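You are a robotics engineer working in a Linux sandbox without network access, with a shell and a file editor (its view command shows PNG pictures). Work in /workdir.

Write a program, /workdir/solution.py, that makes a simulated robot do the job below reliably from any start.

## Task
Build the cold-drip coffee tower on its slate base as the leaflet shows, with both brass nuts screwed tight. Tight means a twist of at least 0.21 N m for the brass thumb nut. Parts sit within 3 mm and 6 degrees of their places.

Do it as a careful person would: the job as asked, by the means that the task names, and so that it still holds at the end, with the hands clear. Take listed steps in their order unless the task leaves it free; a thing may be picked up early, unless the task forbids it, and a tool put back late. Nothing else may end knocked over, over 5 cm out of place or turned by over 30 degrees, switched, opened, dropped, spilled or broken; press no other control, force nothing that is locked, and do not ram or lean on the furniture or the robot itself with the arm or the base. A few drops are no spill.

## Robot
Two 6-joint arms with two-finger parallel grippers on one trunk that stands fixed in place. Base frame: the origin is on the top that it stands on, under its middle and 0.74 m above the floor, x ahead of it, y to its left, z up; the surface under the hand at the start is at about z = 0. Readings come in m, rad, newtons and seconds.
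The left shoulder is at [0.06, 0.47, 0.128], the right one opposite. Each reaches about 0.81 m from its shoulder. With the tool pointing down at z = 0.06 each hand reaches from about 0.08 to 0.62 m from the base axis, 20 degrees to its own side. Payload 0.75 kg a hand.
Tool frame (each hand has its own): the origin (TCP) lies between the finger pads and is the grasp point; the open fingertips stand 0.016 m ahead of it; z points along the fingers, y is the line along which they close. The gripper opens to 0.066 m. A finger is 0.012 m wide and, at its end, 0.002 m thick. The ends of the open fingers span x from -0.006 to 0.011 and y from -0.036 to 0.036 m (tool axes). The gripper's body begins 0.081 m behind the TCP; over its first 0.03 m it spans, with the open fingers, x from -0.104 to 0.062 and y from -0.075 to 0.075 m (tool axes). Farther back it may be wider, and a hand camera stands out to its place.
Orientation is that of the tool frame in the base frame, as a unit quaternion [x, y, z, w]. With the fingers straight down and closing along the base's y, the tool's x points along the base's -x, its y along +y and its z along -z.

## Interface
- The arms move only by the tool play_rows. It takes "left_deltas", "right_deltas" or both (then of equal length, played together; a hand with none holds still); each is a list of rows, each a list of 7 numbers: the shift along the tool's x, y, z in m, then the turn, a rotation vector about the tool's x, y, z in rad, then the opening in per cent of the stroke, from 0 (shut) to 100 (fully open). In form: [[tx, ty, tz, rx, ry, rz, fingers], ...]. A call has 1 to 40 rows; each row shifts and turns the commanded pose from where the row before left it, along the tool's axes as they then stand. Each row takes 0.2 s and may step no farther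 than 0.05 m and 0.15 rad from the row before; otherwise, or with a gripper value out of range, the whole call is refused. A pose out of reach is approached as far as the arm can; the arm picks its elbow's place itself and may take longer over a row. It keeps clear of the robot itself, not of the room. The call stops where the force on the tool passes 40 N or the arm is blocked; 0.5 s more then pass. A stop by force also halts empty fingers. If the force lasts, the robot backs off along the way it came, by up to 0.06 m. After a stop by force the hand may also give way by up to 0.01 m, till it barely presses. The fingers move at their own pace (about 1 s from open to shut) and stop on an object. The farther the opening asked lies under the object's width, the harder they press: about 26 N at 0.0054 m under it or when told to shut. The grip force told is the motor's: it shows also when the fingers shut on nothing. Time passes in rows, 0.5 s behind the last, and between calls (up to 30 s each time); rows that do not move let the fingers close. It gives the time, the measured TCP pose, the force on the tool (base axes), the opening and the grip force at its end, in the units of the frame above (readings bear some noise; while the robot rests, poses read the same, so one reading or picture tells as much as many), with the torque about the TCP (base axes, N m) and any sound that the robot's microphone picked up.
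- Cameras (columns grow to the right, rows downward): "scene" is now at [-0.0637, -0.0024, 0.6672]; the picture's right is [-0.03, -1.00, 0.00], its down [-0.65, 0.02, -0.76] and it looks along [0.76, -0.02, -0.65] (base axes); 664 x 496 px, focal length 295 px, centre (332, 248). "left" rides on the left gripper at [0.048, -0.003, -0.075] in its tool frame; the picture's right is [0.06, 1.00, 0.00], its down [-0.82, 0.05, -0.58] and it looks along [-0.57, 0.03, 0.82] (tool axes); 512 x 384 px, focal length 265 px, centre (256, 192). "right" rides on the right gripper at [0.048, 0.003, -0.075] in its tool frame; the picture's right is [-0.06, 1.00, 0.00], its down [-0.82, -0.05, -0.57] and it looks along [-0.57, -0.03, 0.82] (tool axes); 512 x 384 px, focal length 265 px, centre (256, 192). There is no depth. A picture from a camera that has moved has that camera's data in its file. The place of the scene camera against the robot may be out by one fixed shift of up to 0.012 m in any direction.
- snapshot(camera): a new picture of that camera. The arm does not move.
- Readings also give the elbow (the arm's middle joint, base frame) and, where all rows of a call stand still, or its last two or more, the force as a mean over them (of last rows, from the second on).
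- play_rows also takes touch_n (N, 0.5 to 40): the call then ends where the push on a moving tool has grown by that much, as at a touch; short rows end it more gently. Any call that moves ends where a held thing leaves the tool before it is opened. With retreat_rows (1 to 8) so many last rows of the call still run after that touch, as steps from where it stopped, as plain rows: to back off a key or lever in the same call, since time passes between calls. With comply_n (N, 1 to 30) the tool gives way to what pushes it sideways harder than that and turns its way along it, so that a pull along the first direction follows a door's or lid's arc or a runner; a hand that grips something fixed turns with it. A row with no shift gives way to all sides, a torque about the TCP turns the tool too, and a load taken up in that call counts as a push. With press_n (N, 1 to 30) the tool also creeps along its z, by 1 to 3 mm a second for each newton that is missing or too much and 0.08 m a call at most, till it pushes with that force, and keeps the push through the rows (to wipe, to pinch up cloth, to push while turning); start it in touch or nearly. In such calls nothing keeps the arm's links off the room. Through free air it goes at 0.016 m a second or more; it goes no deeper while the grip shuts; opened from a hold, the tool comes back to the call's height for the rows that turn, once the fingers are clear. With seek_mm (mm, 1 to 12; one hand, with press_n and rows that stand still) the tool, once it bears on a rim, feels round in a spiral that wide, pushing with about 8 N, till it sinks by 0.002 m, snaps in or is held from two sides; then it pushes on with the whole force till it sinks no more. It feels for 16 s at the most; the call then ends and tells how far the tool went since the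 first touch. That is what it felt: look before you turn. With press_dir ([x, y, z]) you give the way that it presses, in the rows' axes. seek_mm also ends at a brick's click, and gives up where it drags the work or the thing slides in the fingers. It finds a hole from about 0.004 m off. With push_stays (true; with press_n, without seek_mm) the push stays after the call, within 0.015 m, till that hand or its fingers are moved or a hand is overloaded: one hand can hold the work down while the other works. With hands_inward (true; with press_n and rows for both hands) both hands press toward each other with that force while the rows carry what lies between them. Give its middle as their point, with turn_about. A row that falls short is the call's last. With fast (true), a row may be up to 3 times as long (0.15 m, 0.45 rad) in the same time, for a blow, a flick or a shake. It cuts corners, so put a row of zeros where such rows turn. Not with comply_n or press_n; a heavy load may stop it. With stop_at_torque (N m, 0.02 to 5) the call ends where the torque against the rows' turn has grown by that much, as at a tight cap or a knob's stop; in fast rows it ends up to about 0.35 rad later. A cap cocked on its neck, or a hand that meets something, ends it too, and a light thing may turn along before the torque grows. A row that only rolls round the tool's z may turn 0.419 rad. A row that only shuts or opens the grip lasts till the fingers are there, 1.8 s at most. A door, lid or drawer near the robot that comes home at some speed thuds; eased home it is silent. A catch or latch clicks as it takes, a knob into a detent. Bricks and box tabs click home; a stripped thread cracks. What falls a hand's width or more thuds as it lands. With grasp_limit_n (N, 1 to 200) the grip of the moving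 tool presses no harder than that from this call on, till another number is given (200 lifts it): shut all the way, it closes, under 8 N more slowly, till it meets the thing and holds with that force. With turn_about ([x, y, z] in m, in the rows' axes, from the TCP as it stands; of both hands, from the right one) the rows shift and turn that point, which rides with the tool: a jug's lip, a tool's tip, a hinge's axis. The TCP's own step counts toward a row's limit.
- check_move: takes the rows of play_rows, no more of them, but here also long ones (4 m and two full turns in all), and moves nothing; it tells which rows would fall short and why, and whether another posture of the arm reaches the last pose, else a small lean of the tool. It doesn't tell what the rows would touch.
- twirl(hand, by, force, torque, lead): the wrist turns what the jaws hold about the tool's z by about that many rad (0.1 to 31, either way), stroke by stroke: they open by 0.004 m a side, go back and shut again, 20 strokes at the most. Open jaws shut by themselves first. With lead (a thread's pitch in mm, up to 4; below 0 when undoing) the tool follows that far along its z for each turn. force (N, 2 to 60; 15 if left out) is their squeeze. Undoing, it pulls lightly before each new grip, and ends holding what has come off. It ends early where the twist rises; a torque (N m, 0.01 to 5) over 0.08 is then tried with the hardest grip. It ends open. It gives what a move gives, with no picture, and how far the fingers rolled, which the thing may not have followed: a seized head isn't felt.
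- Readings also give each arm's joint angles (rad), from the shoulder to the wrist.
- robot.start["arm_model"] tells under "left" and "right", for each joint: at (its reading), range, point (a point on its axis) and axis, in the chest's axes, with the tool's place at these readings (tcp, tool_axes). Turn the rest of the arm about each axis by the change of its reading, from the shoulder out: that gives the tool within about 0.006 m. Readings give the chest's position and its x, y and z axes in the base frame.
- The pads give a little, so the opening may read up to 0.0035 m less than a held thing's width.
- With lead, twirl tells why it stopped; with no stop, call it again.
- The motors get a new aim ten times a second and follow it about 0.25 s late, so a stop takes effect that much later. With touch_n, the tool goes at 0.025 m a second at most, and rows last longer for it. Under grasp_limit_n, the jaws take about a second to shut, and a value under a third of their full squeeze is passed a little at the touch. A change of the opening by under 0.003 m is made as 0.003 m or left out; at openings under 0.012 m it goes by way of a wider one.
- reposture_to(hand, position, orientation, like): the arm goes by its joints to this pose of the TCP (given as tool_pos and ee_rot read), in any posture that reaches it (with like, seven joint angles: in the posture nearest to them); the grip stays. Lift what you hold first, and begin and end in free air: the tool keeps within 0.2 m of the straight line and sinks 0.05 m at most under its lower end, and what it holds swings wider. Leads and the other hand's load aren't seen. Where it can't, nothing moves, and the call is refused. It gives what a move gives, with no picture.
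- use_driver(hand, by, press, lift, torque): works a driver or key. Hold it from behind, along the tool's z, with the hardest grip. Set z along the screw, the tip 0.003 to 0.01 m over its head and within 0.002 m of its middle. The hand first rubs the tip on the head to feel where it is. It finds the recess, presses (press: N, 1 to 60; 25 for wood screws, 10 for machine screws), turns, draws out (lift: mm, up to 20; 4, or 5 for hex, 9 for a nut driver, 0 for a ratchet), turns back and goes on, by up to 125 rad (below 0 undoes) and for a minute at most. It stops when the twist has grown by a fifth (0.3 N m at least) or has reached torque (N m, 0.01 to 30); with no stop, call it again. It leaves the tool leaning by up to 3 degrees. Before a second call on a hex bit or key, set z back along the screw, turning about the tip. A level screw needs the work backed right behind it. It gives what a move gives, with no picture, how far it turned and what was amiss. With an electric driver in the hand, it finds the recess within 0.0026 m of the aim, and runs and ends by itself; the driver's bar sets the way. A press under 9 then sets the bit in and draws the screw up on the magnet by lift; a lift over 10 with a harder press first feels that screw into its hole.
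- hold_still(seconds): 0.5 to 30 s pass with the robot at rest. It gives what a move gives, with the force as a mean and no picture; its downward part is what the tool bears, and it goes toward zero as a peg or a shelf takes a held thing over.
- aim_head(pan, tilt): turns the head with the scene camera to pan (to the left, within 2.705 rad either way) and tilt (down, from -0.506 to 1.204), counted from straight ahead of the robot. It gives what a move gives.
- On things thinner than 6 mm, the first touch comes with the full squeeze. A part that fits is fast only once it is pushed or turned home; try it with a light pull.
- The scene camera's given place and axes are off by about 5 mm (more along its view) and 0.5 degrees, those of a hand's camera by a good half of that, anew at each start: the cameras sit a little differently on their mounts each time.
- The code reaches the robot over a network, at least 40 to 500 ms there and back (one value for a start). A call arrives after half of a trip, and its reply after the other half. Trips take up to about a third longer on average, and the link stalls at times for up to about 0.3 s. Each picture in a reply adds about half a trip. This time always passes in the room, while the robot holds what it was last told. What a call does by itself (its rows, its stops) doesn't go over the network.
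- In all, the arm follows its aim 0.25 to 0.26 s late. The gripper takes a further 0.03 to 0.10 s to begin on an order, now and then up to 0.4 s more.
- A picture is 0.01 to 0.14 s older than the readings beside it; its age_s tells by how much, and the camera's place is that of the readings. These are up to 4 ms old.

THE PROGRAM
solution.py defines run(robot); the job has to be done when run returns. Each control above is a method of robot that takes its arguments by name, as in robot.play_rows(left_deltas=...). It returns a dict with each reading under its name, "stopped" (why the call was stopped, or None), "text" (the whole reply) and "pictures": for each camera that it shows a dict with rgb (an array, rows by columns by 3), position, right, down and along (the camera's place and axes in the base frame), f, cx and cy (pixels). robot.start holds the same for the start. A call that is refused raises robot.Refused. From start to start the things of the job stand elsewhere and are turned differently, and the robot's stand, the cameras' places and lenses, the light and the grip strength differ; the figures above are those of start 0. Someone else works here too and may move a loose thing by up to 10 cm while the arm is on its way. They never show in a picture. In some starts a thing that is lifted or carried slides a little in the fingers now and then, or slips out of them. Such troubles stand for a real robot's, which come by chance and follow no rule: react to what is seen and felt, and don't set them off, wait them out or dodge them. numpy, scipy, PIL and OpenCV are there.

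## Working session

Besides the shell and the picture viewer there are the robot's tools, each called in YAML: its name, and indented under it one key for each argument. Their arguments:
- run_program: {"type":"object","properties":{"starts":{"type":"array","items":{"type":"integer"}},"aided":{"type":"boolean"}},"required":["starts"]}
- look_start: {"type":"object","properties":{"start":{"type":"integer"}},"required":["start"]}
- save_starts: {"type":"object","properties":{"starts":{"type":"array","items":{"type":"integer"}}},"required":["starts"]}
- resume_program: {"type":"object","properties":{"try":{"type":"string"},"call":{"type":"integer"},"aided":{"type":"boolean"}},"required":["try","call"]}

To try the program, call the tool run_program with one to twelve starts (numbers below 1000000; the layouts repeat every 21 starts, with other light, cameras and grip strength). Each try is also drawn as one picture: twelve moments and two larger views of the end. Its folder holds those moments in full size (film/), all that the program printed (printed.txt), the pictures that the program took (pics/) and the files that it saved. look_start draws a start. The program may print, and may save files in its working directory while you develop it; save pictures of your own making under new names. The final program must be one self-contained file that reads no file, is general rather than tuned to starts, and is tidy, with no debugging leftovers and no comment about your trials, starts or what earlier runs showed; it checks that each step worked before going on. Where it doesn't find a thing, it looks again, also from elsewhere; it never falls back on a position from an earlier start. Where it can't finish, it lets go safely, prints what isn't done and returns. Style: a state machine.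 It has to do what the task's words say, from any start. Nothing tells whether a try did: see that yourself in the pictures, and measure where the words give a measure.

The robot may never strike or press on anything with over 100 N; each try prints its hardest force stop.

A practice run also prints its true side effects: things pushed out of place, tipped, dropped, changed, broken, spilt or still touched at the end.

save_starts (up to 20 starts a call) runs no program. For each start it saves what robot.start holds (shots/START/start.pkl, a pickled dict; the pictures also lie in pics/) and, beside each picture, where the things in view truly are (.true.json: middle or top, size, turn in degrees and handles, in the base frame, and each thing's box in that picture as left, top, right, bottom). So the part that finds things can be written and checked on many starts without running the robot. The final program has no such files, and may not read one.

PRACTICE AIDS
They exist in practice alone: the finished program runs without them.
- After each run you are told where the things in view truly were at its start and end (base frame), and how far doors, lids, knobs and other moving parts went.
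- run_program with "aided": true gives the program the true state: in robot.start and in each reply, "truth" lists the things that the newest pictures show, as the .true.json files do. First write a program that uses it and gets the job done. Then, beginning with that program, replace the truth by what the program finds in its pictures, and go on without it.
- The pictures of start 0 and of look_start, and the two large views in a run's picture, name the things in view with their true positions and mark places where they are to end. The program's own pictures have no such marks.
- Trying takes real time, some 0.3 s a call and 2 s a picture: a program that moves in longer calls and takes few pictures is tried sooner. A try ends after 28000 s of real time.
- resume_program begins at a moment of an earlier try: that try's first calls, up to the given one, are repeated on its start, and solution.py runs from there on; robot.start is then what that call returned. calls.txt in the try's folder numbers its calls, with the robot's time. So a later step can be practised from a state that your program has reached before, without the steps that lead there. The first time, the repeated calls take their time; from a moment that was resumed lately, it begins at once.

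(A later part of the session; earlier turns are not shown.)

```bash
cd /workdir && cat src/10_frames.py src/15_kinematics.py src/20_solids.py
```

```text
import enum
from dataclasses import dataclass
from functools import cache, cached_property
from itertools import islice, product, takewhile

import cv2
import numpy as np
from scipy.spatial import ConvexHull
from scipy.spatial.distance import cdist
from scipy.spatial.transform import Rotation

MM = 0.001
DEG = np.pi / 180
UP = np.array([0.0, 0.0, 1.0])


# ---------------------------------------------------------------- frames

def rot_x(a):
    c, s = np.cos(a), np.sin(a)
    return np.array([[1, 0, 0], [0, c, -s], [0, s, c]])


def rot_y(a):
    c, s = np.cos(a), np.sin(a)
    return np.array([[c, 0, s], [0, 1, 0], [-s, 0, c]])


def rot_z(a):
    c, s = np.cos(a), np.sin(a)
    return np.array([[c, -s, 0], [s, c, 0], [0, 0, 1]])


def turn(vector):
    return cv2.Rodrigues(np.array(vector, float))[0]


def turn_vector(matrix):
    return Rotation.from_matrix(matrix).as_rotvec()


def frame(origin=(0, 0, 0), axes=None):
    pose = np.eye(4)
    pose[:3, 3] = origin
    if axes is not None:
        pose[:3, :3] = axes
    return pose


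def inverse(pose):
    axes = pose[:3, :3].T
    return frame(-axes @ pose[:3, 3], axes)


def carry(pose, points):
    return np.asarray(points, float) @ pose[:3, :3].T + pose[:3, 3]


def shifted(pose, shift):
    return frame(pose[:3, 3] + shift, pose[:3, :3])


def nudged(pose, step):
    """The pose shifted by step[:3] and turned about its origin by step[3:], in outer axes."""
    return frame(pose[:3, 3] + step[:3], turn(step[3:6]) @ pose[:3, :3])


def step_between(a, b):
    return np.r_[b[:3, 3] - a[:3, 3], turn_vector(b[:3, :3] @ a[:3, :3].T)]


def norm(vector):
    return float(np.linalg.norm(vector))


def unit(vectors):
    vectors = np.asarray(vectors, float)
    return vectors / np.maximum(np.linalg.norm(vectors, axis=-1, keepdims=True), 1e-12)


def swing(a, b):
    """The shortest turn that takes direction a to direction b."""
    axis = np.cross(a, b)
    angle = np.arctan2(norm(axis), np.dot(a, b))
    return turn(unit(axis) * angle) if norm(axis) > 1e-9 else rot_x(angle)


def angle_between(a, b):
    return np.arctan2(norm(np.cross(a, b)), np.dot(a, b))


def wrap(angle, period=2 * np.pi):
    return (angle + period / 2) % period - period / 2


def heading(vector):
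    return np.arctan2(vector[1], vector[0])


def compass(angle):
    return np.array([np.cos(angle), np.sin(angle), 0.0])


def tool_axes(bearing, lean, roll=0.0):
    """Tool leaning from straight down toward a bearing; at roll 0 its camera is on the near side."""
    return rot_z(bearing) @ rot_y(np.pi - lean) @ rot_z(roll)


# ---------------------------------------------------------------- arm kinematics (in the shoulder's frame)

SHOULDERS = {"left": np.array([0.06, 0.47, 0.128]), "right": np.array([0.06, -0.47, 0.128])}
JOINT_SIGNS = {"left": np.array([-1, 1, 1, -1, 1, -1]), "right": np.ones(6)}
UPPER_ARM = np.array([0.05955, 0, 0.3])
FOREARM = 0.3
HAND_LENGTH = 0.1997
FULL_OPEN = 66 * MM
LEVERS = np.array([0.55, 0.55, 0.42, 0.2, 0.22, 0.12])  # about how far each joint moves the hand per radian
# Narrower than the true ranges: the elbow and the wrist are kept from stretching straight.
JOINT_LOW = np.array([-1.75, -1.3, 0.42, -2.9, 0.22, -3.0])
JOINT_HIGH = np.array([1.75, 1.19, 2.85, 2.9, 2.16, 3.0])


def stride(a, b):
    return norm((a - b) * LEVERS)


def link_frames(q):
    """The frames that turn with the six joints; the last one lies at the tool's point."""
    waist = rot_z(q[0])
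    upper = waist @ rot_y(q[1])
    fore = upper @ rot_y(q[2])
    elbow = upper @ UPPER_ARM
    wrist = elbow + fore[:, 2] * FOREARM
    rolled = fore @ rot_z(q[3])
    bent = rolled @ rot_y(q[4])
    return [frame(axes=waist), frame(axes=upper), frame(elbow, fore), frame(wrist, rolled), frame(wrist, bent),
            frame(wrist + bent[:, 2] * HAND_LENGTH, bent @ rot_z(q[5]))]


def joint_twists(frames):
    """Columns of [shift of the origin, turn] for one radian of each joint."""
    axes = np.array([link[:3, axis] for link, axis in zip(frames, (2, 1, 1, 2, 1, 2))])
    return np.hstack([np.cross([link[:3, 3] for link in frames], axes), axes]).T


def jacobian(frames, point):
    """Columns of [shift of a point on the tool, turn] for one radian of each joint."""
    twists = joint_twists(frames)
    return np.vstack([twists[:3] + np.cross(twists[3:].T, point).T, twists[3:]])


def joint_angles(pose):
    """The angles that give a tool pose with the elbow up, or None beyond the arm's length."""
    wrist = pose[:3, 3] - pose[:3, 2] * HAND_LENGTH
    upper, kink = norm(UPPER_ARM), np.arctan2(UPPER_ARM[0], UPPER_ARM[2])
    cosine = (wrist @ wrist - upper ** 2 - FOREARM ** 2) / (2 * upper * FOREARM)
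    if abs(cosine) > 1:
        return None
    bend, waist = np.arccos(cosine), heading(wrist)
    shoulder = (np.arctan2(np.hypot(*wrist[:2]), wrist[2]) - kink
                - np.arctan2(FOREARM * np.sin(bend), upper + FOREARM * cosine))
    rest = (rot_z(waist) @ rot_y(shoulder + bend + kink)).T @ pose[:3, :3]
    return np.array([waist, shoulder, bend + kink, heading(rest[:, 2]),
                     np.arccos(np.clip(rest[2, 2], -1, 1)), np.arctan2(rest[2, 1], -rest[2, 0])])


# ---------------------------------------------------------------- solids
# Every piece knows its signed distance (for hiding and clearance) and its edges (for fitting).

class Section:
    """Signed distance to a closed polygon, looked up in a fine grid."""
    CELL, MARGIN = 0.25 * MM, 6 * MM

    def __init__(self, polygon):
        self.low = polygon.min(0) - self.MARGIN
        self.high = polygon.max(0) + self.MARGIN
        cols, rows = np.ceil((self.high - self.low) / self.CELL).astype(int) + 1
        mask = np.zeros((rows, cols), np.uint8)
        corners = np.round((polygon - self.low) / self.CELL * 16).astype(np.int32)
        cv2.fillPoly(mask, [corners], 1, shift=4)
        outside = cv2.distanceTransform(1 - mask, cv2.DIST_L2, cv2.DIST_MASK_PRECISE)
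        inside = cv2.distanceTransform(mask, cv2.DIST_L2, cv2.DIST_MASK_PRECISE)
        self.grid = (outside - inside + mask) * self.CELL

    def distance(self, u, v):
        cu, cv = np.clip(u, self.low[0], self.high[0]), np.clip(v, self.low[1], self.high[1])
        cols = ((cu - self.low[0]) / self.CELL + 0.5).astype(int)
        rows = ((cv - self.low[1]) / self.CELL + 0.5).astype(int)
        near = self.grid[rows, cols]
        beyond = np.hypot(u - cu, v - cv)
        return np.where(beyond > 0, np.hypot(near, beyond + self.MARGIN / 2), near)


def edge_samples(starts, ends, normals_a, normals_b, spacing=3 * MM):
    """Rows of [point, direction, one face's normal, the other's, length] along straight edges."""
    lengths = np.linalg.norm(ends - starts, axis=1)
    counts = np.where(lengths > 1e-6, np.ceil(lengths / spacing), 0).astype(int)
    edge = np.repeat(np.arange(len(counts)), counts)
    share = (np.arange(len(edge)) - np.repeat(np.cumsum(counts) - counts, counts) + 0.5) / counts[edge]
    points = starts[edge] + (ends - starts)[edge] * share[:, None]
    return np.column_stack([points, unit(ends - starts)[edge], normals_a[edge], normals_b[edge],
                            lengths[edge] / counts[edge]])


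def loft_edges(rings, spacing=3 * MM):
    """Edges of the skin over closed anticlockwise rings, from the bottom face to the top face."""
    ahead = np.roll(rings, -1, axis=1)
    faces = unit(np.cross(ahead[1:] - rings[:-1], rings[1:] - ahead[:-1]))
    cap = np.zeros_like(faces[:1]) + UP
    skin = np.concatenate([-cap, faces, cap])
    around = (rings, ahead, skin[:-1], skin[1:])
    upward = (rings[:-1], rings[1:], faces, np.roll(faces, 1, axis=1))
    return np.vstack([edge_samples(*(a.reshape(-1, 3) for a in group), spacing) for group in (around, upward)])


def circle(radius, centre=(0, 0), corners=48):
    angles = np.arange(corners) * 2 * np.pi / corners
    return np.column_stack([np.cos(angles), np.sin(angles)]) * radius + centre


def rectangle(half_x, half_y, centre=(0, 0)):
    return np.array([[-1, -1], [1, -1], [1, 1], [-1, 1]]) * (half_x, half_y) + np.array(centre, float)


def at_height(outline, z):
    return np.column_stack([outline, np.full(len(outline), z)])


class Turned:
    """A round piece; its profile (radius, height in mm) runs from the bottom face to the top face."""

    def __init__(self, profile, centre=(0, 0)):
        self.profile = np.array(profile, float) * MM
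        self.centre = np.array(centre, float) * MM
        self.section = Section(np.vstack([self.profile, self.profile[::-1] * (-1, 1)]))
        self.rings = np.array([at_height(circle(r, self.centre), z) for r, z in self.profile])
        self.edges = loft_edges(self.rings)

    def distance(self, points):
        radius = np.hypot(points[:, 0] - self.centre[0], points[:, 1] - self.centre[1])
        return self.section.distance(radius, points[:, 2])


class Slab:
    """An anticlockwise outline drawn out between two heights (mm)."""

    def __init__(self, outline, bottom, top):
        outline = np.array(outline, float) * MM
        self.middle, self.half = (top + bottom) / 2 * MM, (top - bottom) / 2 * MM
        self.section = Section(outline)
        self.rings = np.array([at_height(outline, bottom * MM), at_height(outline, top * MM)])
        self.edges = loft_edges(self.rings)

    def distance(self, points):
        across = self.section.distance(points[:, 0], points[:, 1])
        along = np.abs(points[:, 2] - self.middle) - self.half
        return np.hypot(np.maximum(across, 0), np.maximum(along, 0)) + np.minimum(np.maximum(across, along), 0)


class Block:
    """The convex hull of some corners (mm). Of its edges only the given lines are fitted."""

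    def __init__(self, corners, lines=()):
        corners = np.array(corners, float) * MM
        self.planes = np.unique(ConvexHull(corners).equations.round(5), axis=0)
        self.rings = corners[None]
        starts, ends = np.reshape(lines, (-1, 2, 3)).transpose(1, 0, 2) * MM
        self.edges = edge_samples(starts, ends, starts * 0 + UP, starts * 0 - UP, 1.5 * MM)

    def distance(self, points):
        return (points @ self.planes[:, :3].T + self.planes[:, 3]).max(1)


def box(low, high):
    return Block([(x, y, z) for x in (low[0], high[0]) for y in (low[1], high[1]) for z in (low[2], high[2])])


class Solid:
    """Pieces put together, less the holes cut into them."""
    CREASE = np.cos(42 * DEG)

    def __init__(self, pieces, holes=(), halo=0.5 * MM):
        self.pieces, self.holes, self.halo = pieces, holes, halo
        self.corners = np.vstack([piece.rings.reshape(-1, 3) for piece in pieces])
        self.centre = (self.corners.min(0) + self.corners.max(0)) / 2
        self.radius = np.linalg.norm(self.corners - self.centre, axis=1).max()
        edges = np.vstack([piece.edges for piece in pieces] + [self.hole_edges(hole) for hole in holes])
        self.edges = edges[np.abs(self.distance(edges[:, :3])) < 0.5 * MM]
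        self.creased = (self.edges[:, 6:9] * self.edges[:, 9:12]).sum(1) < self.CREASE

    @staticmethod
    def hole_edges(hole):
        edges = hole.edges.copy()
        for normal in (edges[:, 6:9], edges[:, 9:12]):
            normal[:, :2] *= -1
        return edges

    def distance(self, points):
        near = np.min([piece.distance(points) for piece in self.pieces], axis=0)
        for hole in self.holes:
            near = np.maximum(near, -hole.distance(points))
        return near

    def standing(self, spot, axes):
        """Its pose with these axes, its middle over a spot and its lowest point on the table."""
        middle = axes @ self.centre
        return frame((spot[0] - middle[0], spot[1] - middle[1], -(self.corners @ axes[2]).min()), axes)

    @cached_property
    def hull(self):
        return Block(self.corners / MM)

    @cache
    def skin(self, spacing):
        """Points all over the surface, about that far apart."""
        low, high = self.corners.min(0) - spacing / 2, self.corners.max(0) + spacing / 2
        counts = np.ceil((high - low) / spacing).astype(int) + 1
        points = np.stack(np.meshgrid(*map(np.linspace, low, high, counts)), -1).reshape(-1, 3)
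        points = points[np.abs(self.distance(points) - 0.4 * spacing) < 0.6 * spacing]
        for _ in range(4):
            slope = [self.distance(points + nudge) - self.distance(points - nudge) for nudge in np.eye(3) * 0.5 * MM]
            points = points - unit(np.transpose(slope)) * self.distance(points)[:, None]
        return points

    def outline(self, eye):
        """The edge samples that would show from a point, and which of them border on what lies behind."""
        sight = eye - self.edges[:, :3]
        front_a = (sight * self.edges[:, 6:9]).sum(1) > 0
        front_b = (sight * self.edges[:, 9:12]).sum(1) > 0
        shows = (front_a != front_b) | (self.creased & front_a)
        return self.edges[shows], (front_a != front_b)[shows]

    def hides(self, points, eye, margin=-0.3 * MM):
        """Which points have this solid between them and the eye."""
        length = np.linalg.norm(eye - points, axis=1)
        rays = (eye - points) / length[:, None]
        nearest = ((self.centre - points) * rays).sum(1)
        chord = (self.radius + margin) ** 2 - ((self.centre - points) ** 2).sum(1) + nearest ** 2
        half = np.sqrt(np.maximum(chord, 0))
        along, end = np.maximum(nearest - half, 1.2 * MM), np.minimum(nearest + half, length - 12 * MM)
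        hidden = np.zeros(len(points), bool)
        live = np.flatnonzero(along < end)
        while len(live):
            gap = self.distance(points[live] + rays[live] * along[live, None]) - margin
            hidden[live] = gap < 0
            along[live] += np.maximum(gap, 1.5 * MM)
            live = live[(gap >= 0) & (along[live] < end[live])]
        return hidden
```

```bash
cd /workdir && cat src/25_things.py src/27_kinds.py src/30_fitting.py
```

```text
# ---------------------------------------------------------------- the hand and the things (mm)

def finger(side):
    """One finger in the tool's frame with the jaws shut."""
    near_tip, far_tip, outer_tip = (8.3, 0, 15.8), (-1.5, 0, 15.9), (8.3, 1.55, 15.8)
    far_inner, near_outer = (-18.2, 4.67, -30), (15.3, 18, -20)
    corners = [near_tip, far_tip, outer_tip, (-1.5, 1.55, 15.9), far_inner, near_outer, (-14.4, 18, -20),
               (19, 5, -38), (19, 24, -38), (-26.9, 7, -55), (-26.9, 24, -55), (19, 7, -55), (19, 24, -55)]
    lines = [(near_tip, far_tip), (far_tip, far_inner), (outer_tip, near_outer)]
    flip = np.array([1, side, 1])
    return Solid([Block(corners * flip, lines * flip), box(*(((-22, 7, -75), (25, 25, -36)) * flip))], halo=1.2 * MM)


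def shelf(boss, middle, ends):
    cap, neck = np.linspace(-np.pi / 2, np.pi / 2, 17), np.arcsin(16 / boss)
    bulge = np.linspace(neck, np.pi - neck, 19)
    half = np.vstack([np.column_stack([POST_X + 16 * np.cos(cap), 16 * np.sin(cap)]),
                      np.column_stack([np.cos(bulge), np.sin(bulge)]) * boss])
    holes = [Turned([(r, 0.3), (r, 9.7)], (x, 0)) for x, r in ((0, middle), (-POST_X, ends), (POST_X, ends))]
    return Solid([Slab(np.vstack([half, -half]), 0.3, 9.7)], holes)


def ring_seat(x, y, outer, top):
    return Turned([(outer - 4, 8), (outer, 8), (outer, top), (outer - 4, top), (outer - 4, 8)], (x, y))


def turned(*profile):
    return Solid([Turned(profile)])


FINGERS = {side: finger(side) for side in (1, -1)}
GRIPPER = Solid([box((-25, -72, -100), (25, 72, -71)), box((-26, -26, -222), (26, 26, -100)),
                 box((-104, -23, -134), (-26, 23, -90)), box((38, -13, -92), (62, 13, -72))])

FOREARM_HULL = Solid([box((-42, -42, -40), (42, 42, 330))])

POST_X = 65.0
BASE = Solid([Slab(rectangle(94.8, 59.7), 1.7, 26.3)],
             [Turned([(28.7, 21), (28.7, 26.3)])]
             + [Slab(rectangle(7.4, 7.4, (x, 0)), 6, 26.3) for x in (-POST_X, POST_X)])
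FRAME_BOARD = Solid([Slab(rectangle(139.6, 129.5), 0, 7.8)]
                    + [box((x - half, y - 4, 7.8), (x + half, y + 4, 15.6))
                       for half, x, y in ((72.5, 52, 42), (72.5, 52, -42), (40, -81, -5), (40, -81, -65))])
GLASS_BOARD = Solid([Slab(rectangle(139.6, 129.5), 0, 8)]
                    + [ring_seat(*seat) for seat in
                       ((-98, -5, 22, 28), (0, -5, 25.1, 40.8), (98, -5, 16.9, 37), (0, 85, 28.7, 40.7),
                        (98, 85, 14.1, 21.2), (-98, -90, 21.3, 16), (98, -90, 22, 14.6))])
LEAFLET = Solid([Block([(x, y, z) for x in (-210, 210) for y, z in ((-97, 4), (-93, 0), (50, 261), (46, 265))],
                       [((-210, y, z), (210, y, z)) for y, z in ((46, 265), (-97, 4))]
                       + [((x, 46, 265), (x, -97, 4)) for x in (-210, 210)]),
                 Slab(rectangle(210, 93, (0, 4)), 0, 2),
                 Block([(x, y, z) for x in (-140, 140) for y, z in ((-90, 2), (85, 2), (50, 250))])])

POST = Solid([Slab(rectangle(6.9, 6.9), -18, 0), Slab(rectangle(9.95, 9.95), 0, 99.8),
              Turned([(7.4, 99.8), (7.4, 179.8), (3.6, 179.8), (3.6, 202), (2, 204)])])
WIDE_SHELF = shelf(33, 25.2, 8.6)
NARROW_SHELF = shelf(23, 13.2, 5)
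CARAFE = turned((25.9, 0), (27.9, 2), (27.9, 41), (26.2, 48.5), (22.4, 56.4), (22.4, 62.7), (19.3, 62.7), (19.3, 4))
FUNNEL = turned((8, 0), (17, 12), (17, 17.3), (26.1, 17.3), (26.1, 29.6), (22, 29.6), (1.8, 8))
BEAKER = turned((20, 0), (23.5, 5.5), (23.5, 33), (28.8, 33), (28.8, 45.5), (21.7, 45.5), (21.7, 4))
SIEVE = turned((16.8, 0), (20.2, 5.1), (20.2, 30.7), (24.8, 30.7), (24.8, 39.7), (17.8, 39.7), (17.8, 4))
SPREADER = turned((14.4, 0), (16.5, 2.7), (16.5, 7.5), (21.9, 7.5), (21.9, 10), (7.4, 11.3), (7.4, 24))
NUT = turned((4.5, 13), (4.5, 0), (7.6, 0), (7.6, 6), (13.9, 6), (13.9, 16.9), (1, 18.7))
DRIPPER = turned((1.8, 0), (3.3, 10.5), (9.3, 12.6), (12.1, 18), (12.1, 28.3), (17.7, 28.3), (17.7, 43.9),
                 (10.8, 43.9), (10.8, 30))
GLOBE = turned((7.3, 0), (9, 2.1), (9, 11.8), (20.3, 14.9), (27, 25.2), (27.7, 34.2), (27.7, 43.1), (26.4, 51.8),
               (21.3, 61), (21.3, 68), (18.5, 68), (18.5, 20))
STOPPER = turned((15, 0), (17.5, 3), (17.5, 7), (21.9, 7), (21.9, 10), (7.4, 11.7), (7.4, 24.3))


# ---------------------------------------------------------------- kinds of parts and how to hold them

PAD = np.array([3.0, 0.0, 8.0]) * MM


@dataclass(eq=False)
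class Hold:
    local: np.ndarray  # the tool in the part's frame
    width: float
    cost: float = 0.0
    slack: float = 14 * MM

    @property
    def opening(self):
        return min(self.width + self.slack, FULL_OPEN)


def holds(spot, low, high, width, leans, cost=0.0, blind=0.0):
    """Holds across a band between two heights (mm), with the fingertips kept short of its far end.

    It costs blind more where the camera is on the low side and cannot look down on the part.
    """
    found = []
    for lean in np.array(leans) * DEG:
        tips = 2 + 8 * abs(np.cos(lean)) + 5.3 * abs(np.sin(lean))
        height = max((low + high) / 2, low + tips) if abs(lean) < 100 * DEG else min((low + high) / 2, high - tips)
        awkward = (max(0, min(abs(lean), np.pi - abs(lean)) - 35 * DEG) / (45 * DEG)) ** 2
        found += [Hold(frame(np.array([*spot, height]) * MM, tool_axes(0, lean, roll)) @ frame(-PAD), width * MM,
                       cost + awkward + extra) for roll, extra in ((0, blind), (np.pi, 0))]
    return found


def round_holds(low, high, width, cost=0.0):
    leans = (0, 12, 24, 33, 42, 50, 57, 62, 75, 90, 105, 120, 135, 150, 170)
    return holds((0, 0), low, high, width, leans, cost, 1.2)


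def also_snug(wide):
    """These holds, and the same with the jaws barely open, for tight corners."""
    return wide + [Hold(hold.local, hold.width, hold.cost + 0.8, 8 * MM) for hold in wide]


# The nut is turned from deeper between the pads, where the jaws can slip round it without losing it.
NUT_HOLDS = [Hold(shifted(hold.local, (6 * MM * hold.local[0, 2], 0, 0)), hold.width, slack=12 * MM)
             for hold in holds((0, 0), 3, 19, 27.8, (42, 50, 57, 64))]


@dataclass(eq=False)
class Kind:
    name: str
    solid: Solid
    colours: str
    holds: list = ()
    sink: float = 0.0  # how far it goes down into or over what takes it
    folds: int = 24  # in how many turns about its z it looks the same; 24 stands for round

    @property
    def round(self):
        return self.folds == 24

    @property
    def rest(self):
        return rot_y(np.pi / 2) if self.name == "post" else np.eye(3)

    @property
    def turns(self):
        return [frame(axes=rot_z(k * 2 * np.pi / self.folds)) for k in range(self.folds)]


KINDS = {kind.name: kind for kind in (
    Kind("base", BASE, "slate", holds((0, 44), 19.5, 19.5, 31.5, (-50, -38, -25, -10, 10, 25, 38, 50)), folds=2),
    Kind("frame board", FRAME_BOARD, "birch", folds=1),
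    Kind("glassware board", GLASS_BOARD, "birch", folds=1),
    Kind("leaflet", LEAFLET, "china", folds=1),
    Kind("post", POST, "cherry", holds((0, 0), 70, 90, 19.6, (58, 66, 75, 85, 95, 110, 125), blind=4), 19 * MM, 4),
    Kind("wide shelf", WIDE_SHELF, "cherry", holds((-60, 0), -4, 10, 32, (25, 30, 35, 45, 55))
         + holds((43, 0), -0.5, 10, 32, (10, 20, 30), 0.5), 104 * MM, 2),
    Kind("narrow shelf", NARROW_SHELF, "cherry", holds((-58, 0), -4, 10, 32, (10, 25, 35, 45, 55), 0.3)
         + holds((-35, 0), -0.5, 10, 32, (0, 12, 25, 35, 45)), 24 * MM, 2),
    Kind("carafe", CARAFE, "amber", round_holds(22, 41, 55.8) + round_holds(53, 63, 45.5, 1.5), 6 * MM),
    Kind("funnel", FUNNEL, "china", round_holds(15, 29.6, 52.2), 18 * MM),
    Kind("beaker", BEAKER, "glass", round_holds(33, 45.5, 57.6), 33 * MM),
    Kind("sieve", SIEVE, "steel black china", round_holds(30.7, 39.7, 49.6), 31 * MM),
    Kind("spreader", SPREADER, "black", round_holds(11.5, 24, 14.8) + round_holds(1, 16, 43.8, 3), 8 * MM),
    Kind("nut", NUT, "brass", also_snug(round_holds(3, 19, 27.8)), 7 * MM),
    Kind("dripper", DRIPPER, "brass", also_snug(round_holds(29, 43.9, 35.4)), 29 * MM),
    Kind("globe", GLOBE, "blue", round_holds(28, 46, 55.4), 12 * MM),
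    Kind("stopper", STOPPER, "cherry", round_holds(11.7, 24.3, 14.8) + round_holds(1, 16, 43.8, 3), 7 * MM))}


class Step:
    """Where a part goes in the base's frame (mm), and the numbers of the earlier steps whose parts take it."""

    def __init__(self, name, x, z, *under):
        self.kind, self.local, self.under = KINDS[name], frame((x * MM, 0, z * MM)), under


# The leaflet's order. A nut is given as set on its thread, from where it is screwed down.
STEPS = [Step("post", POST_X, 26.4), Step("post", -POST_X, 26.4), Step("carafe", 0, 21), Step("funnel", 0, 68.2, 2),
         Step("wide shelf", 0, 126.8, 0, 1), Step("beaker", 0, 105, 4), Step("sieve", 0, 120.8, 5),
         Step("spreader", 0, 153.6, 6), Step("narrow shelf", 0, 206.8, 0, 1), Step("nut", POST_X, 224, 0),
         Step("nut", -POST_X, 224, 1), Step("dripper", 0, 189, 8), Step("globe", 0, 222, 11), Step("stopper", 0, 283, 12)]
NUT_TRAVEL, NUT_PITCH, TIGHT = 7.4 * MM, 1.25 * MM, 0.21


# ---------------------------------------------------------------- edges in pictures

# Colours as log(red / green), log(blue / green) and log(green): their means and standard deviations.
PALETTE = {"table": ((0.25, -0.28, 4.82), (0.07, 0.08, 0.28)), "birch": ((0.13, -0.21, 5.05), (0.05, 0.07, 0.25)),
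           "shade": ((0.2, -0.3, 4.1), (0.08, 0.12, 0.5)), "slate": ((0.03, -0.03, 4.6), (0.05, 0.06, 0.35)),
           "cherry": ((0.45, -0.24, 4.55), (0.09, 0.07, 0.35)), "amber": ((0.38, -0.57, 4.56), (0.08, 0.11, 0.22)),
           "china": ((0.03, -0.07, 5.32), (0.045, 0.055, 0.13)), "glass": ((-0.01, -0.08, 5.0), (0.05, 0.06, 0.18)),
           "steel": ((0.07, -0.09, 4.5), (0.06, 0.08, 0.5)), "black": ((0.06, -0.05, 4.1), (0.06, 0.07, 0.4)),
           "brass": ((0.32, -0.7, 4.4), (0.12, 0.2, 0.55)), "blue": ((-0.2, 0.12, 4.7), (0.09, 0.08, 0.22))}


class View:
    """One picture, prepared for finding edges. Solids are given to it in the camera's frame."""
    TONES = np.array([[0.33, 0.34, 0.33], [1.3, -1.3, 0], [0.55, 0.55, -1.1]], np.float32)
    CLEAR_EDGE = 0.025

    def __init__(self, picture, camera):
        self.rgb, self.camera, self.screens = picture["rgb"], camera, []
        self.focal = picture["f"]
        self.centre = np.array([picture["cx"], picture["cy"]]) - 0.5
        self.size = np.array(self.rgb.shape[1::-1])
        smooth = cv2.GaussianBlur(self.rgb.astype(np.float32), (0, 0), 0.7)
        self.light = cv2.GaussianBlur(smooth.mean(2), (0, 0), 4) + 25
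        self.slopes = [cv2.Sobel(smooth @ self.TONES.T, cv2.CV_32F, dx, 1 - dx, scale=1 / 8) for dx in (1, 0)]

    def project(self, points):
        return points[..., :2] / np.maximum(points[..., 2:], 1e-3) * self.focal + self.centre

    def ray(self, pixels):
        flat = (np.asarray(pixels, float) - self.centre) / self.focal
        return unit(np.concatenate([flat, np.ones_like(flat[..., :1])], axis=-1))

    def contains(self, points, border=3):
        pixels = self.project(points)
        return (points[:, 2] > 0.015) & (pixels > border).all(1) & (pixels < self.size - 1 - border).all(1)

    @staticmethod
    def squareness(gx, gy, nx, ny, strictness=0.7):
        across = np.sqrt(np.square(gx * nx + gy * ny).sum(2))
        along = np.sqrt(np.square(gx * ny - gy * nx).sum(2))
        return np.maximum(across - strictness * along, 0)

    def edge_strength(self, pixels, normals):
        """How clearly an edge runs square to the normals at these pixels (samples by places)."""
        grid = pixels.astype(np.float32)
        gx, gy = (cv2.remap(slope, grid, None, cv2.INTER_LINEAR) for slope in self.slopes)
        nx, ny = (normals[:, k, None, None].astype(np.float32) for k in (0, 1))
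        light = cv2.remap(self.light, grid, None, cv2.INTER_LINEAR, borderMode=cv2.BORDER_REPLICATE)
        return self.squareness(gx, gy, nx, ny) / light.mean(1, keepdims=True)

    @cached_property
    def tints(self):
        """For each pixel, how likely each colour of the palette is beside the likeliest."""
        red, green, blue = np.log(cv2.GaussianBlur(self.rgb.astype(np.float32), (0, 0), 0.7) + 10).transpose(2, 0, 1)
        shades = np.dstack([red - green, blue - green, green])
        odds = np.dstack([(1 + np.square((shades - mean) / doubt).sum(2) / 8) ** -5.5 / np.prod(doubt)
                          for mean, doubt in np.float32(list(PALETTE.values()))])
        return np.float16(cv2.GaussianBlur(odds / np.maximum(odds.max(2, keepdims=True), 1), (0, 0), 1.5))

    def tint_at(self, points, colours):
        cols, rows = np.round(self.project(points)).astype(int).T
        return self.tints[rows, cols][:, [name in colours.split() for name in PALETTE]].max(1).astype(float)

    @cached_property
    def edge_maps(self):
        """For eight directions of the normal, how clear an edge lies near each pixel."""
        maps = []
        for angle in np.arange(8, dtype=np.float32) * np.float32(np.pi / 8):
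            strength = np.square(self.squareness(*self.slopes, np.cos(angle), np.sin(angle), 1.8) / self.light)
            clear = strength / (cv2.dilate(strength, np.ones((3, 3))) + self.CLEAR_EDGE ** 2)
            maps.append((cv2.GaussianBlur(cv2.dilate(clear, np.ones((3, 3))), (0, 0), 0.9) * 255).astype(np.uint8))
        return np.pad(maps, ((0, 0), (SLIDE_LIMIT, SLIDE_LIMIT), (SLIDE_LIMIT, SLIDE_LIMIT)))

    def best_slide(self, pixels, normals, lengths, reach):
        """The shift, up to reach pixels, that lays most of these edge samples on edges, and that share."""
        reach = int(min(reach, SLIDE_LIMIT))
        corners = np.round(np.clip(pixels, 0, self.size - 1)).astype(int) + SLIDE_LIMIT - reach
        side = 2 * reach + 1
        scores = np.zeros((side, side), np.float32)
        for (col, row), direction, length in zip(corners, eighths(normals), lengths.astype(np.float32)):
            scores += self.edge_maps[direction, row:row + side, col:col + side] * length
        span = np.square(np.arange(-reach, reach + 1) / reach)
        scores = (scores + 1) * (1 - 0.05 * np.add.outer(span, span))
        row, col = np.unravel_index(scores.argmax(), scores.shape)
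        return np.array([col, row]) - reach, scores[row, col] / 255 / (lengths.sum() + 10)


SLIDE_LIMIT = 48


def eighths(normals):
    return np.round(np.arctan2(normals[:, 1], normals[:, 0]) / (np.pi / 8)).astype(int) % 8


def unhidden(points, screens):
    """Indices of the points (camera's frame) that none of the screens (solid, pose) stands before."""
    keep = np.arange(len(points))
    for solid, pose in screens:
        back = inverse(pose)
        keep = keep[~solid.hides(carry(back, points[keep]), back[:3, 3], solid.halo)]
    return keep


class Trace:
    """The edges of a solid that show in a view."""

    def __init__(self, view, solid, pose, screens=()):
        self.view = view
        eye = inverse(pose)[:3, 3]
        edges, border = solid.outline(eye)
        points = carry(pose, edges[:, :3])
        keep = np.flatnonzero(view.contains(points))
        keep = keep[~solid.hides(edges[keep, :3], eye)]
        keep = keep[unhidden(points[keep], screens)]
        self.edges, self.border = edges[keep], border[keep]
        self.place(pose)

    def place(self, pose):
        self.points = carry(pose, self.edges[:, :3])
        self.pixels = self.view.project(self.points)
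        reach = self.edges[:, 3:6] @ pose[:3, :3].T * self.edges[:, 12:]
        run = self.view.project(self.points + reach) - self.pixels
        self.lengths = np.minimum(np.linalg.norm(run, axis=1), 8) * np.where(self.border, 1, 0.6)
        self.normals = unit(run)[:, ::-1] * (1, -1)

    def peaks(self, reach):
        """Offsets and weights of the edges found along each sample's normal."""
        steps = np.arange(-reach - 1, reach + 2, dtype=float)
        if not len(self.edges):
            return np.zeros((0, len(steps) - 2)), np.zeros((0, len(steps) - 2))
        places = self.pixels[:, None] + self.normals[:, None] * steps[:, None]
        strength = self.view.edge_strength(places, self.normals)
        before, here, after = strength[:, :-2], strength[:, 1:-1], strength[:, 2:]
        peak = (here > before) & (here >= after)
        offsets = steps[1:-1] + np.where(peak, 0.5 * (after - before) / (2 * here - before - after + 1e-9), 0)
        return offsets, peak * here ** 2 / (here ** 2 + View.CLEAR_EDGE ** 2)

    def met_at(self, shifts):
        """For each shift in the camera's frame, about how much of the traced length then lies on edges."""
        ways = eighths(self.normals)
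        every = np.bincount(ways, minlength=8) // 14 + 1
        some = np.concatenate([np.flatnonzero(ways == way)[::every[way]] for way in range(8)])
        pixels = self.view.project(np.float32(self.points[some]) + np.float32(shifts[:, None]))
        cols, rows = (np.clip(pixels, -1, self.view.size) + SLIDE_LIMIT + 0.5).astype(int).transpose(2, 0, 1)
        return self.view.edge_maps[ways[some], rows, cols] @ (self.lengths * every[ways])[some] / 255

    def gearing(self):
        """Pixels along the normal for each unit of shift and turn in the camera's frame."""
        depth = self.points[:, 2:]
        push = np.column_stack([self.normals, -(self.normals * self.points[:, :2] / depth).sum(1)])
        push *= self.view.focal / depth
        return np.hstack([push, np.cross(self.points, push)])

    @property
    def length(self):
        return float(self.lengths.sum())

    @cached_property
    def support(self):
        """The share of the traced length that has an edge on it."""
        offsets, weights = self.peaks(2)
        found = (weights * np.exp(-0.5 * (offsets / 1.1) ** 2)).max(1, initial=0)
        return float(found @ self.lengths / (self.length + 5))
```

```bash
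cd /workdir && cat src/35_scene.py src/38_finding.py
```

```text
# ---------------------------------------------------------------- the scene: a Kalman filter over a tree of frames

def spread(shift, tilt):
    """Standard deviations of six unknowns from millimetres and degrees (one value or three each)."""
    return np.r_[np.ones(3) * shift * MM, np.ones(3) * tilt * DEG]


def adjoint(axes, origin):
    """Takes a shift and a turn about origin, given in these axes, to a twist about the outer origin."""
    matrix = np.zeros((6, 6))
    matrix[:3, :3] = matrix[3:, 3:] = axes
    matrix[:3, 3:] = np.cross(origin, axes.T).T
    return matrix


class Body:
    """A frame that hangs on a parent. With a slot, six unknowns shift and turn it in the parent's axes."""

    def __init__(self, parent=None, local=None, solid=None):
        self.parent, self.solid, self.slot = parent, solid, None
        self.local = np.eye(4) if local is None else local

    @property
    def outer(self):
        return np.eye(4) if self.parent is None else self.parent.pose

    @property
    def pose(self):
        return self.outer @ self.local

    @property
    def centre(self):
        return carry(self.pose, self.solid.centre)

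    def lineage(self):
        return [self] + (self.parent.lineage() if self.parent else [])

    def twists(self):
        return adjoint(self.outer[:3, :3], self.pose[:3, 3])

    def correct(self, step):
        self.local = nudged(self.local, step)


class Linkage(Body):
    """An arm's joints. Its unknowns (local) are what the true angles have over the read ones."""

    def __init__(self, parent):
        super().__init__(parent, np.zeros(6))
        self.angles = np.zeros(6)

    def frames(self, angles):
        outer = self.outer
        return [outer @ link for link in link_frames(angles + self.local)]

    @property
    def pose(self):
        return self.frames(self.angles)[-1]

    def twists(self):
        return joint_twists(self.frames(self.angles))

    def correct(self, step):
        self.local = self.local + step


class Scene:
    """All bodies with unknowns and their joint covariance; pictures pull them into place."""
    SHARP = 0.7

    def __init__(self):
        self.bodies = []
        self.covariance = np.zeros((0, 0))

    def add(self, body, doubt):
        body.slot = np.arange(6) + len(self.covariance)
        self.bodies.append(body)
        self.covariance = np.pad(self.covariance, (0, 6))
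        self.loosen(body, doubt)
        return body

    def loosen(self, body, doubt):
        self.covariance[body.slot, body.slot] += np.square(doubt)

    def put(self, body, parent, pose, doubt):
        """Hangs a body on a parent at this pose and forgets what was known about it."""
        body.parent = parent
        body.local = inverse(body.outer) @ pose
        self.covariance[body.slot] = 0
        self.covariance[:, body.slot] = 0
        self.loosen(body, doubt)

    def memory(self):
        return [(body.parent, body.local) for body in self.bodies], self.covariance.copy()

    def recall(self, memory):
        for body, (parent, local) in zip(self.bodies, memory[0]):
            body.parent, body.local = parent, local
        self.covariance = memory[1].copy()

    @staticmethod
    def traces(views, bodies, others=()):
        """For each view and body, the edges that show past the view's screens and all the other bodies."""
        poses = {body: body.pose for body in (*bodies, *others)}
        found = {}
        for view in views:
            back = inverse(view.camera.pose)
            placed = {body: back @ pose for body, pose in poses.items()}
            centres = np.array([carry(pose, body.solid.centre) for body, pose in placed.items()])
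            ranges, radii = np.linalg.norm(centres, axis=1), np.array([body.solid.radius for body in placed])
            widths = np.where(radii < ranges, np.arcsin(np.minimum(radii / ranges, 1)), np.pi)
            for k, body in enumerate(bodies):
                apart = np.arccos(np.clip(unit(centres) @ unit(centres[k]), -1, 1))
                before = (apart < widths + widths[k]) & (ranges - radii < ranges[k] + radii[k])
                screens = [(other.solid, pose) for (other, pose), near in zip(placed.items(), before)
                           if near and other is not body]
                found[view, body] = Trace(view, body.solid, placed[body], view.screens + screens)
        return found

    def gearing(self, traces):
        """The unknowns that move the traces, and the pixels that each moves each sample by."""
        chains = {(view, body): [(link, 1) for link in body.lineage()] + [(link, -1) for link in view.camera.lineage()]
                  for view, body in traces}
        used = {link for chain in chains.values() for link, _ in chain}
        twists = {link: link.twists() for link in self.bodies if link in used}
        backs = {view: inverse(view.camera.pose) for view in {view for view, _ in traces}}
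        rows = []
        for (view, body), trace in traces.items():
            motion = np.zeros((6, len(self.covariance)))
            for link, sign in chains[view, body]:
                if link in twists:
                    motion[:, link.slot] += sign * twists[link]
            rows.append(trace.gearing() @ (adjoint(backs[view][:3, :3], backs[view][:3, 3]) @ motion))
        active = np.concatenate([link.slot for link in twists])
        return active, np.vstack(rows)[:, active]

    def correct(self, step):
        for body in self.bodies:
            if step[body.slot].any():
                body.correct(step[body.slot])

    def fit(self, views, bodies, others=(), slide=0, rolls=(0,), reaches=(7, 4, 2)):
        """Lays the bodies' edges on the pictures' and returns the traces.

        With slide, each picture is first searched that many pixels round, at these rolls.
        """
        total = np.zeros(len(self.covariance))
        for reach in (0,) * bool(slide) + tuple(reaches):
            traces = self.traces(views, bodies, others)
            active, gearing = self.gearing(traces)
            prior = self.covariance[np.ix_(active, active)]
            lengths = np.concatenate([trace.lengths for trace in traces.values()])
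            if reach:
                offsets, weights = map(np.vstack, zip(*(trace.peaks(reach + 2) for trace in traces.values())))
                doubt = np.sqrt(((gearing @ prior) * gearing).sum(1).clip(0) + self.SHARP ** 2)
                blurs = [np.minimum(doubt, blur) for blur in np.geomspace(reach / 2, max(reach / 5, self.SHARP), 5)]
            else:
                offsets, weights, blurs = self.slid(views, traces, slide, rolls)[:, None], 1.0, [lengths * 0 + 3]
            change = np.zeros(len(active))
            for blur in blurs:
                miss = (offsets - (gearing @ change)[:, None]) / blur[:, None] * bool(reach)
                belief = weights * np.exp(-0.5 * miss ** 2)
                sure = belief.sum(1)
                targets = (belief * offsets).sum(1) / (sure + 1e-9) + gearing @ total[active]
                weighted = gearing.T * (sure / (sure + 0.2) * lengths / 10 / blur ** 2)
                information = weighted @ gearing
                system = np.eye(len(active)) + information @ prior
                pull = np.linalg.solve(system, weighted @ targets)
                change = prior @ pull - total[active]
            step = self.covariance[:, active] @ pull - total
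            self.correct(step)
            total += step
        gained = self.covariance[:, active] @ np.linalg.solve(system, information) @ self.covariance[active]
        self.covariance -= (gained + gained.T) / 2
        for (view, body), trace in traces.items():
            trace.place(inverse(view.camera.pose) @ body.pose)
        return traces

    @staticmethod
    def slid(views, traces, reach, rolls):
        """Each sample's move along its normal under the best roll and shift of its whole picture."""
        moves = []
        for view in views:
            own = [trace for (seen_in, _), trace in traces.items() if seen_in is view]
            pixels, normals = np.vstack([t.pixels for t in own]), np.vstack([t.normals for t in own])
            lengths = np.concatenate([t.lengths for t in own])
            middle = lengths @ pixels / (lengths.sum() + 1e-9)
            options = []
            for roll in rolls:
                spin = rot_z(roll * DEG)[:2, :2]
                rolled = (pixels - middle) @ spin + middle
                shift, score = view.best_slide(rolled, normals @ spin, lengths, reach)
                options.append((score, ((rolled + shift - pixels) * normals).sum(1)))
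            moves.append(max(options, key=lambda option: option[0])[1])
        return np.concatenate(moves)


# ---------------------------------------------------------------- finding things

def lattice(*ranges):
    return np.stack(np.meshgrid(*ranges, indexing="ij"), -1).reshape(-1, len(ranges))


def directions(count):
    """Turns that point z evenly all round, the first straight up and the last straight down."""
    return [rot_z(2.4 * k) @ rot_y(np.arccos(up)) for k, up in enumerate(np.linspace(1, -1, count))]


class Thing(Body):
    def __init__(self, kind, pose=None):
        super().__init__(None, pose, kind.solid)
        self.kind = kind

    @property
    def yaw(self):
        """The heading of its long side as it lies at rest."""
        return heading(self.pose[:3, :3] @ self.kind.rest[0])

    def covers(self, point):
        return self.solid.hull.distance(carry(inverse(self.pose), [point]))[0] < 2 * MM

    def overlaps(self, other):
        return self.covers(other.centre) or other.covers(self.centre)


def best(pairs, count=1):
    return sorted(pairs, key=lambda pair: -pair[0])[:count]


def support(traces):
    return sum(trace.support * trace.length for trace in traces) / (sum(trace.length for trace in traces) + 20)


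class Search:
    """Finds things in views whose cameras are known: colour proposes spots and edges settle the pose."""
    CELL = 5 * MM
    XS, YS = np.arange(0.1, 0.8, CELL), np.arange(-0.66, 0.66, CELL)
    SURE, LIKELY, FAINT = 0.52, 0.4, 0.3

    def __init__(self, views, known):
        self.views, self.known = views, list(known)
        self.backs = {view: inverse(view.camera.pose) for view in views}
        self.layers = {}

    def screens(self, view):
        return view.screens + [(body.solid, self.backs[view] @ body.pose) for body in self.known]

    def sights(self, view, points):
        """The indices of the points that show in a view, and these points in its camera's frame."""
        points = carry(self.backs[view], points)
        seen = np.flatnonzero(view.contains(points))
        seen = seen[unhidden(points[seen], self.screens(view))]
        return seen, points[seen]

    def layer(self, height, colours):
        """A map of how well the views agree on these colours at that height."""
        grid = lattice(self.XS, self.YS, [height])
        if height not in self.layers:
            self.layers[height] = {view: self.sights(view, grid) for view in self.views}
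        votes, counts = np.zeros((2, len(grid)), np.float32)
        for view, (seen, points) in self.layers[height].items():
            votes[seen] += np.sqrt(view.tint_at(points, colours))
            counts[seen] += 1
        return np.square(votes / (counts + 0.6)).reshape(len(self.XS), -1)

    def footprint(self, kind, yaw):
        """A filter that is positive on a level cut through the part and negative in a band round it."""
        solid, half = kind.solid, int(kind.solid.radius / self.CELL) + 4
        span = np.arange(-half, half + 1) * self.CELL
        cut = lattice(span, span, [0]) @ rot_z(yaw) @ kind.rest + solid.centre
        outside = (solid.hull if kind.round else solid).distance(cut).reshape(len(span), -1)
        inner = np.clip(0.5 - outside / self.CELL, 0, 1).astype(np.float32)
        band = cv2.dilate(inner, np.ones((5, 5))) - inner
        return inner / inner.sum() - band / band.sum()

    def spots(self, kind):
        """The places (centre, yaw) on the table where the kind's colour stands out in its shape, the clearest first."""
        heights = np.arange(12, 73, 12) * MM
        yaws = [0.0] if kind.round else np.arange(0, np.pi, 3 * DEG)
        filters = [self.footprint(kind, yaw) for yaw in yaws]
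        scores, levels, turns = np.zeros((3, len(self.XS), len(self.YS)))
        for height in heights:
            layer = self.layer(height, kind.colours)
            for k, shape in enumerate(filters):
                score = cv2.filter2D(layer, -1, shape, borderType=cv2.BORDER_REPLICATE)
                better = score > scores
                scores[better], levels[better], turns[better] = score[better], height, k
        scores *= np.minimum(cv2.GaussianBlur(self.layer(heights[0], "table birch"), (0, 0), 8) / 0.3, 1)
        while scores.max() > 0.04:
            x, y = np.unravel_index(scores.argmax(), scores.shape)
            yield np.array([self.XS[x], self.YS[y], levels[x, y]]), yaws[int(turns[x, y])]
            taken = np.zeros(scores.shape, np.uint8)
            taken[x, y] = 1
            scores *= taken + cv2.dilate(taken, (filters[int(turns[x, y])] != 0).astype(np.uint8)) == 0

    def footing(self, thing):
        """Near 1 if the thing stands on something, and less if it floats, sinks in or is upside down."""
        points = carry(thing.pose, thing.solid.skin(6 * MM))
        gaps = [other.solid.distance(carry(inverse(other.pose), points)).min() for other in self.known
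                if norm(other.centre - thing.centre) < other.solid.radius + thing.solid.radius]
        return 0.55 + 0.05 * thing.pose[2, 2] + 0.4 * np.exp(-(min([points[:, 2].min(), *gaps]) / (7 * MM)) ** 2)

    def fill(self, thing):
        """How much of what shows of the thing has its colour."""
        tints, skin = [], thing.solid.skin(6 * MM)
        for view in self.views:
            front = skin[~thing.solid.hides(skin, inverse(self.backs[view] @ thing.pose)[:3, 3])]
            tints += list(view.tint_at(self.sights(view, carry(thing.pose, front))[1], thing.kind.colours))
        return sum(tints) / (len(tints) + 5)

    def best_offset(self, views, kind, pose, offsets):
        """The share of edges that is met at the best of these offsets from a pose, and the thing there."""
        met, length = np.zeros(len(offsets)), 30.0
        for view, screens in views.items():
            trace = Trace(view, kind.solid, self.backs[view] @ pose, screens)
            met += trace.met_at(offsets @ self.backs[view][:3, :3].T)
            length += trace.length
        return met.max() / length, Thing(kind, shifted(pose, offsets[met.argmax()]))

    def refined(self, thing):
        kind, scene = thing.kind, Scene()
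        doubt = spread(3, 10 if kind.round else 3) if kind.holds else spread((4, 4, 0), (0, 0, 2))
        middle = scene.add(Body(None, thing.pose @ frame(kind.solid.centre)), doubt)
        body = Body(middle, frame(-kind.solid.centre), kind.solid)
        return support(scene.fit(self.views, [body], self.known, reaches=(5, 3, 2)).values()), Thing(kind, body.pose)

    def judged(self, thing):
        """The merit of a part, from its edges, footing and colour, and the part moved to where it fits best."""
        share, thing = self.refined(thing)
        return share * self.footing(thing) * self.fill(thing) ** 0.3, thing

    def tries(self, kind, poses, offsets):
        """The best offset for each pose, in the nearest few views."""
        views, centre = {}, carry(poses[0], kind.solid.centre) + offsets.mean(0)
        rim = centre + np.array(directions(30))[:, :, 2] * kind.solid.radius * 0.8
        for view in sorted(self.views, key=lambda view: norm(carry(self.backs[view], centre))):
            points = carry(self.backs[view], rim)
            points = points[view.contains(points)]
            screens = [screen for screen in self.screens(view) if len(unhidden(points, [screen])) < len(points)]
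            if len(unhidden(points, screens)) > 6 and len(views) < 4:
                views[view] = screens
        return [self.best_offset(views, kind, pose, offsets) for pose in poses]

    def settle(self, kind, poses, offsets):
        """The merit and the part for what the views bear out best. The first and last poses are always tried out."""
        tries = self.tries(kind, poses, offsets)
        likely = best([(share * self.footing(thing), thing) for share, thing in best(tries[1:-1], 30)], 5)
        return best([self.judged(thing) for _, thing in [tries[0], tries[-1], *likely]])[0]

    def examine(self, kind, centre, yaw, thorough):
        """The merit and the part near a centre. A thorough search also tries it on top of other things."""
        if kind.round:
            attitudes, along, across = directions(100), 18, 18
        else:
            attitudes, along, across = [rot_z(yaw + k * DEG + flip) @ kind.rest
                                        for k in range(-10, 11) for flip in (0, np.pi)], 60, 15
        poses, found = [kind.solid.standing(centre, axes) for axes in attitudes], []
        for lifts in (range(0, 9 if kind.round else 17, 4), range(12, 45, 4))[:1 + thorough]:
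            offsets = lattice(range(-along, along + 1, 3), range(-across, across + 1, 3), lifts) @ rot_z(yaw).T
            found.append(self.settle(kind, poses, offsets * MM))
            if found[-1][0] > self.SURE:
                break
        return best(found)[0]

    def parts(self, kinds, thorough):
        """The best pairs of merit and thing for these kinds, no two in one place."""
        found, sure, chosen = [], [], []
        known = [thing for thing in self.known if thing.kind.round]
        for kind in sorted(set(kinds), key=lambda kind: -kind.solid.radius):
            spots = (spot for spot in self.spots(kind) if not any(thing.covers(spot[0]) for thing in sure + known))
            for centre, yaw in islice(spots, 12 if thorough else 5):
                found.append(self.examine(kind, centre, yaw, thorough))
                sure += [thing for merit, thing in found[-1:] if merit > self.SURE]
                if sum(thing.kind is kind for thing in sure) == kinds.count(kind):
                    break
        lacking = list(kinds)
        for merit, thing in sorted(found, key=lambda pair: -pair[0] * min(pair[1].solid.radius, 28 * MM) ** 0.4):
            if thing.kind in lacking and not any(thing.overlaps(other) for _, other in chosen):
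                lacking.remove(thing.kind)
                chosen.append((merit, thing))
        return chosen

    def sweep(self, kind):
        """The support and the thing for one of the big things that lie flat, by its edges alone."""
        xs, ys, yaws = GROUNDS[kind.name]
        offsets = lattice(np.arange(*xs, self.CELL), np.arange(*ys, self.CELL), [kind.solid.centre[2]])
        poses = [kind.solid.standing(offsets.mean(0), rot_z(yaw * DEG)) for yaw in np.arange(*yaws, 0.4 / kind.solid.radius)]
        return best([self.refined(thing) for _, thing in best(self.tries(kind, poses, offsets - offsets.mean(0)), 4)])[0]


# Where the big things are looked for: ranges of x, y and yaw in degrees.
GROUNDS = {"leaflet": ((0.1, 0.3), (-0.22, 0.22), (55, 125)), "base": ((0.33, 0.69), (-0.26, 0.26), (0, 180)),
           "frame board": ((0.33, 0.67), (-0.58, -0.1), (50, 130)),
           "glassware board": ((0.33, 0.67), (0.1, 0.58), (50, 130))}
```

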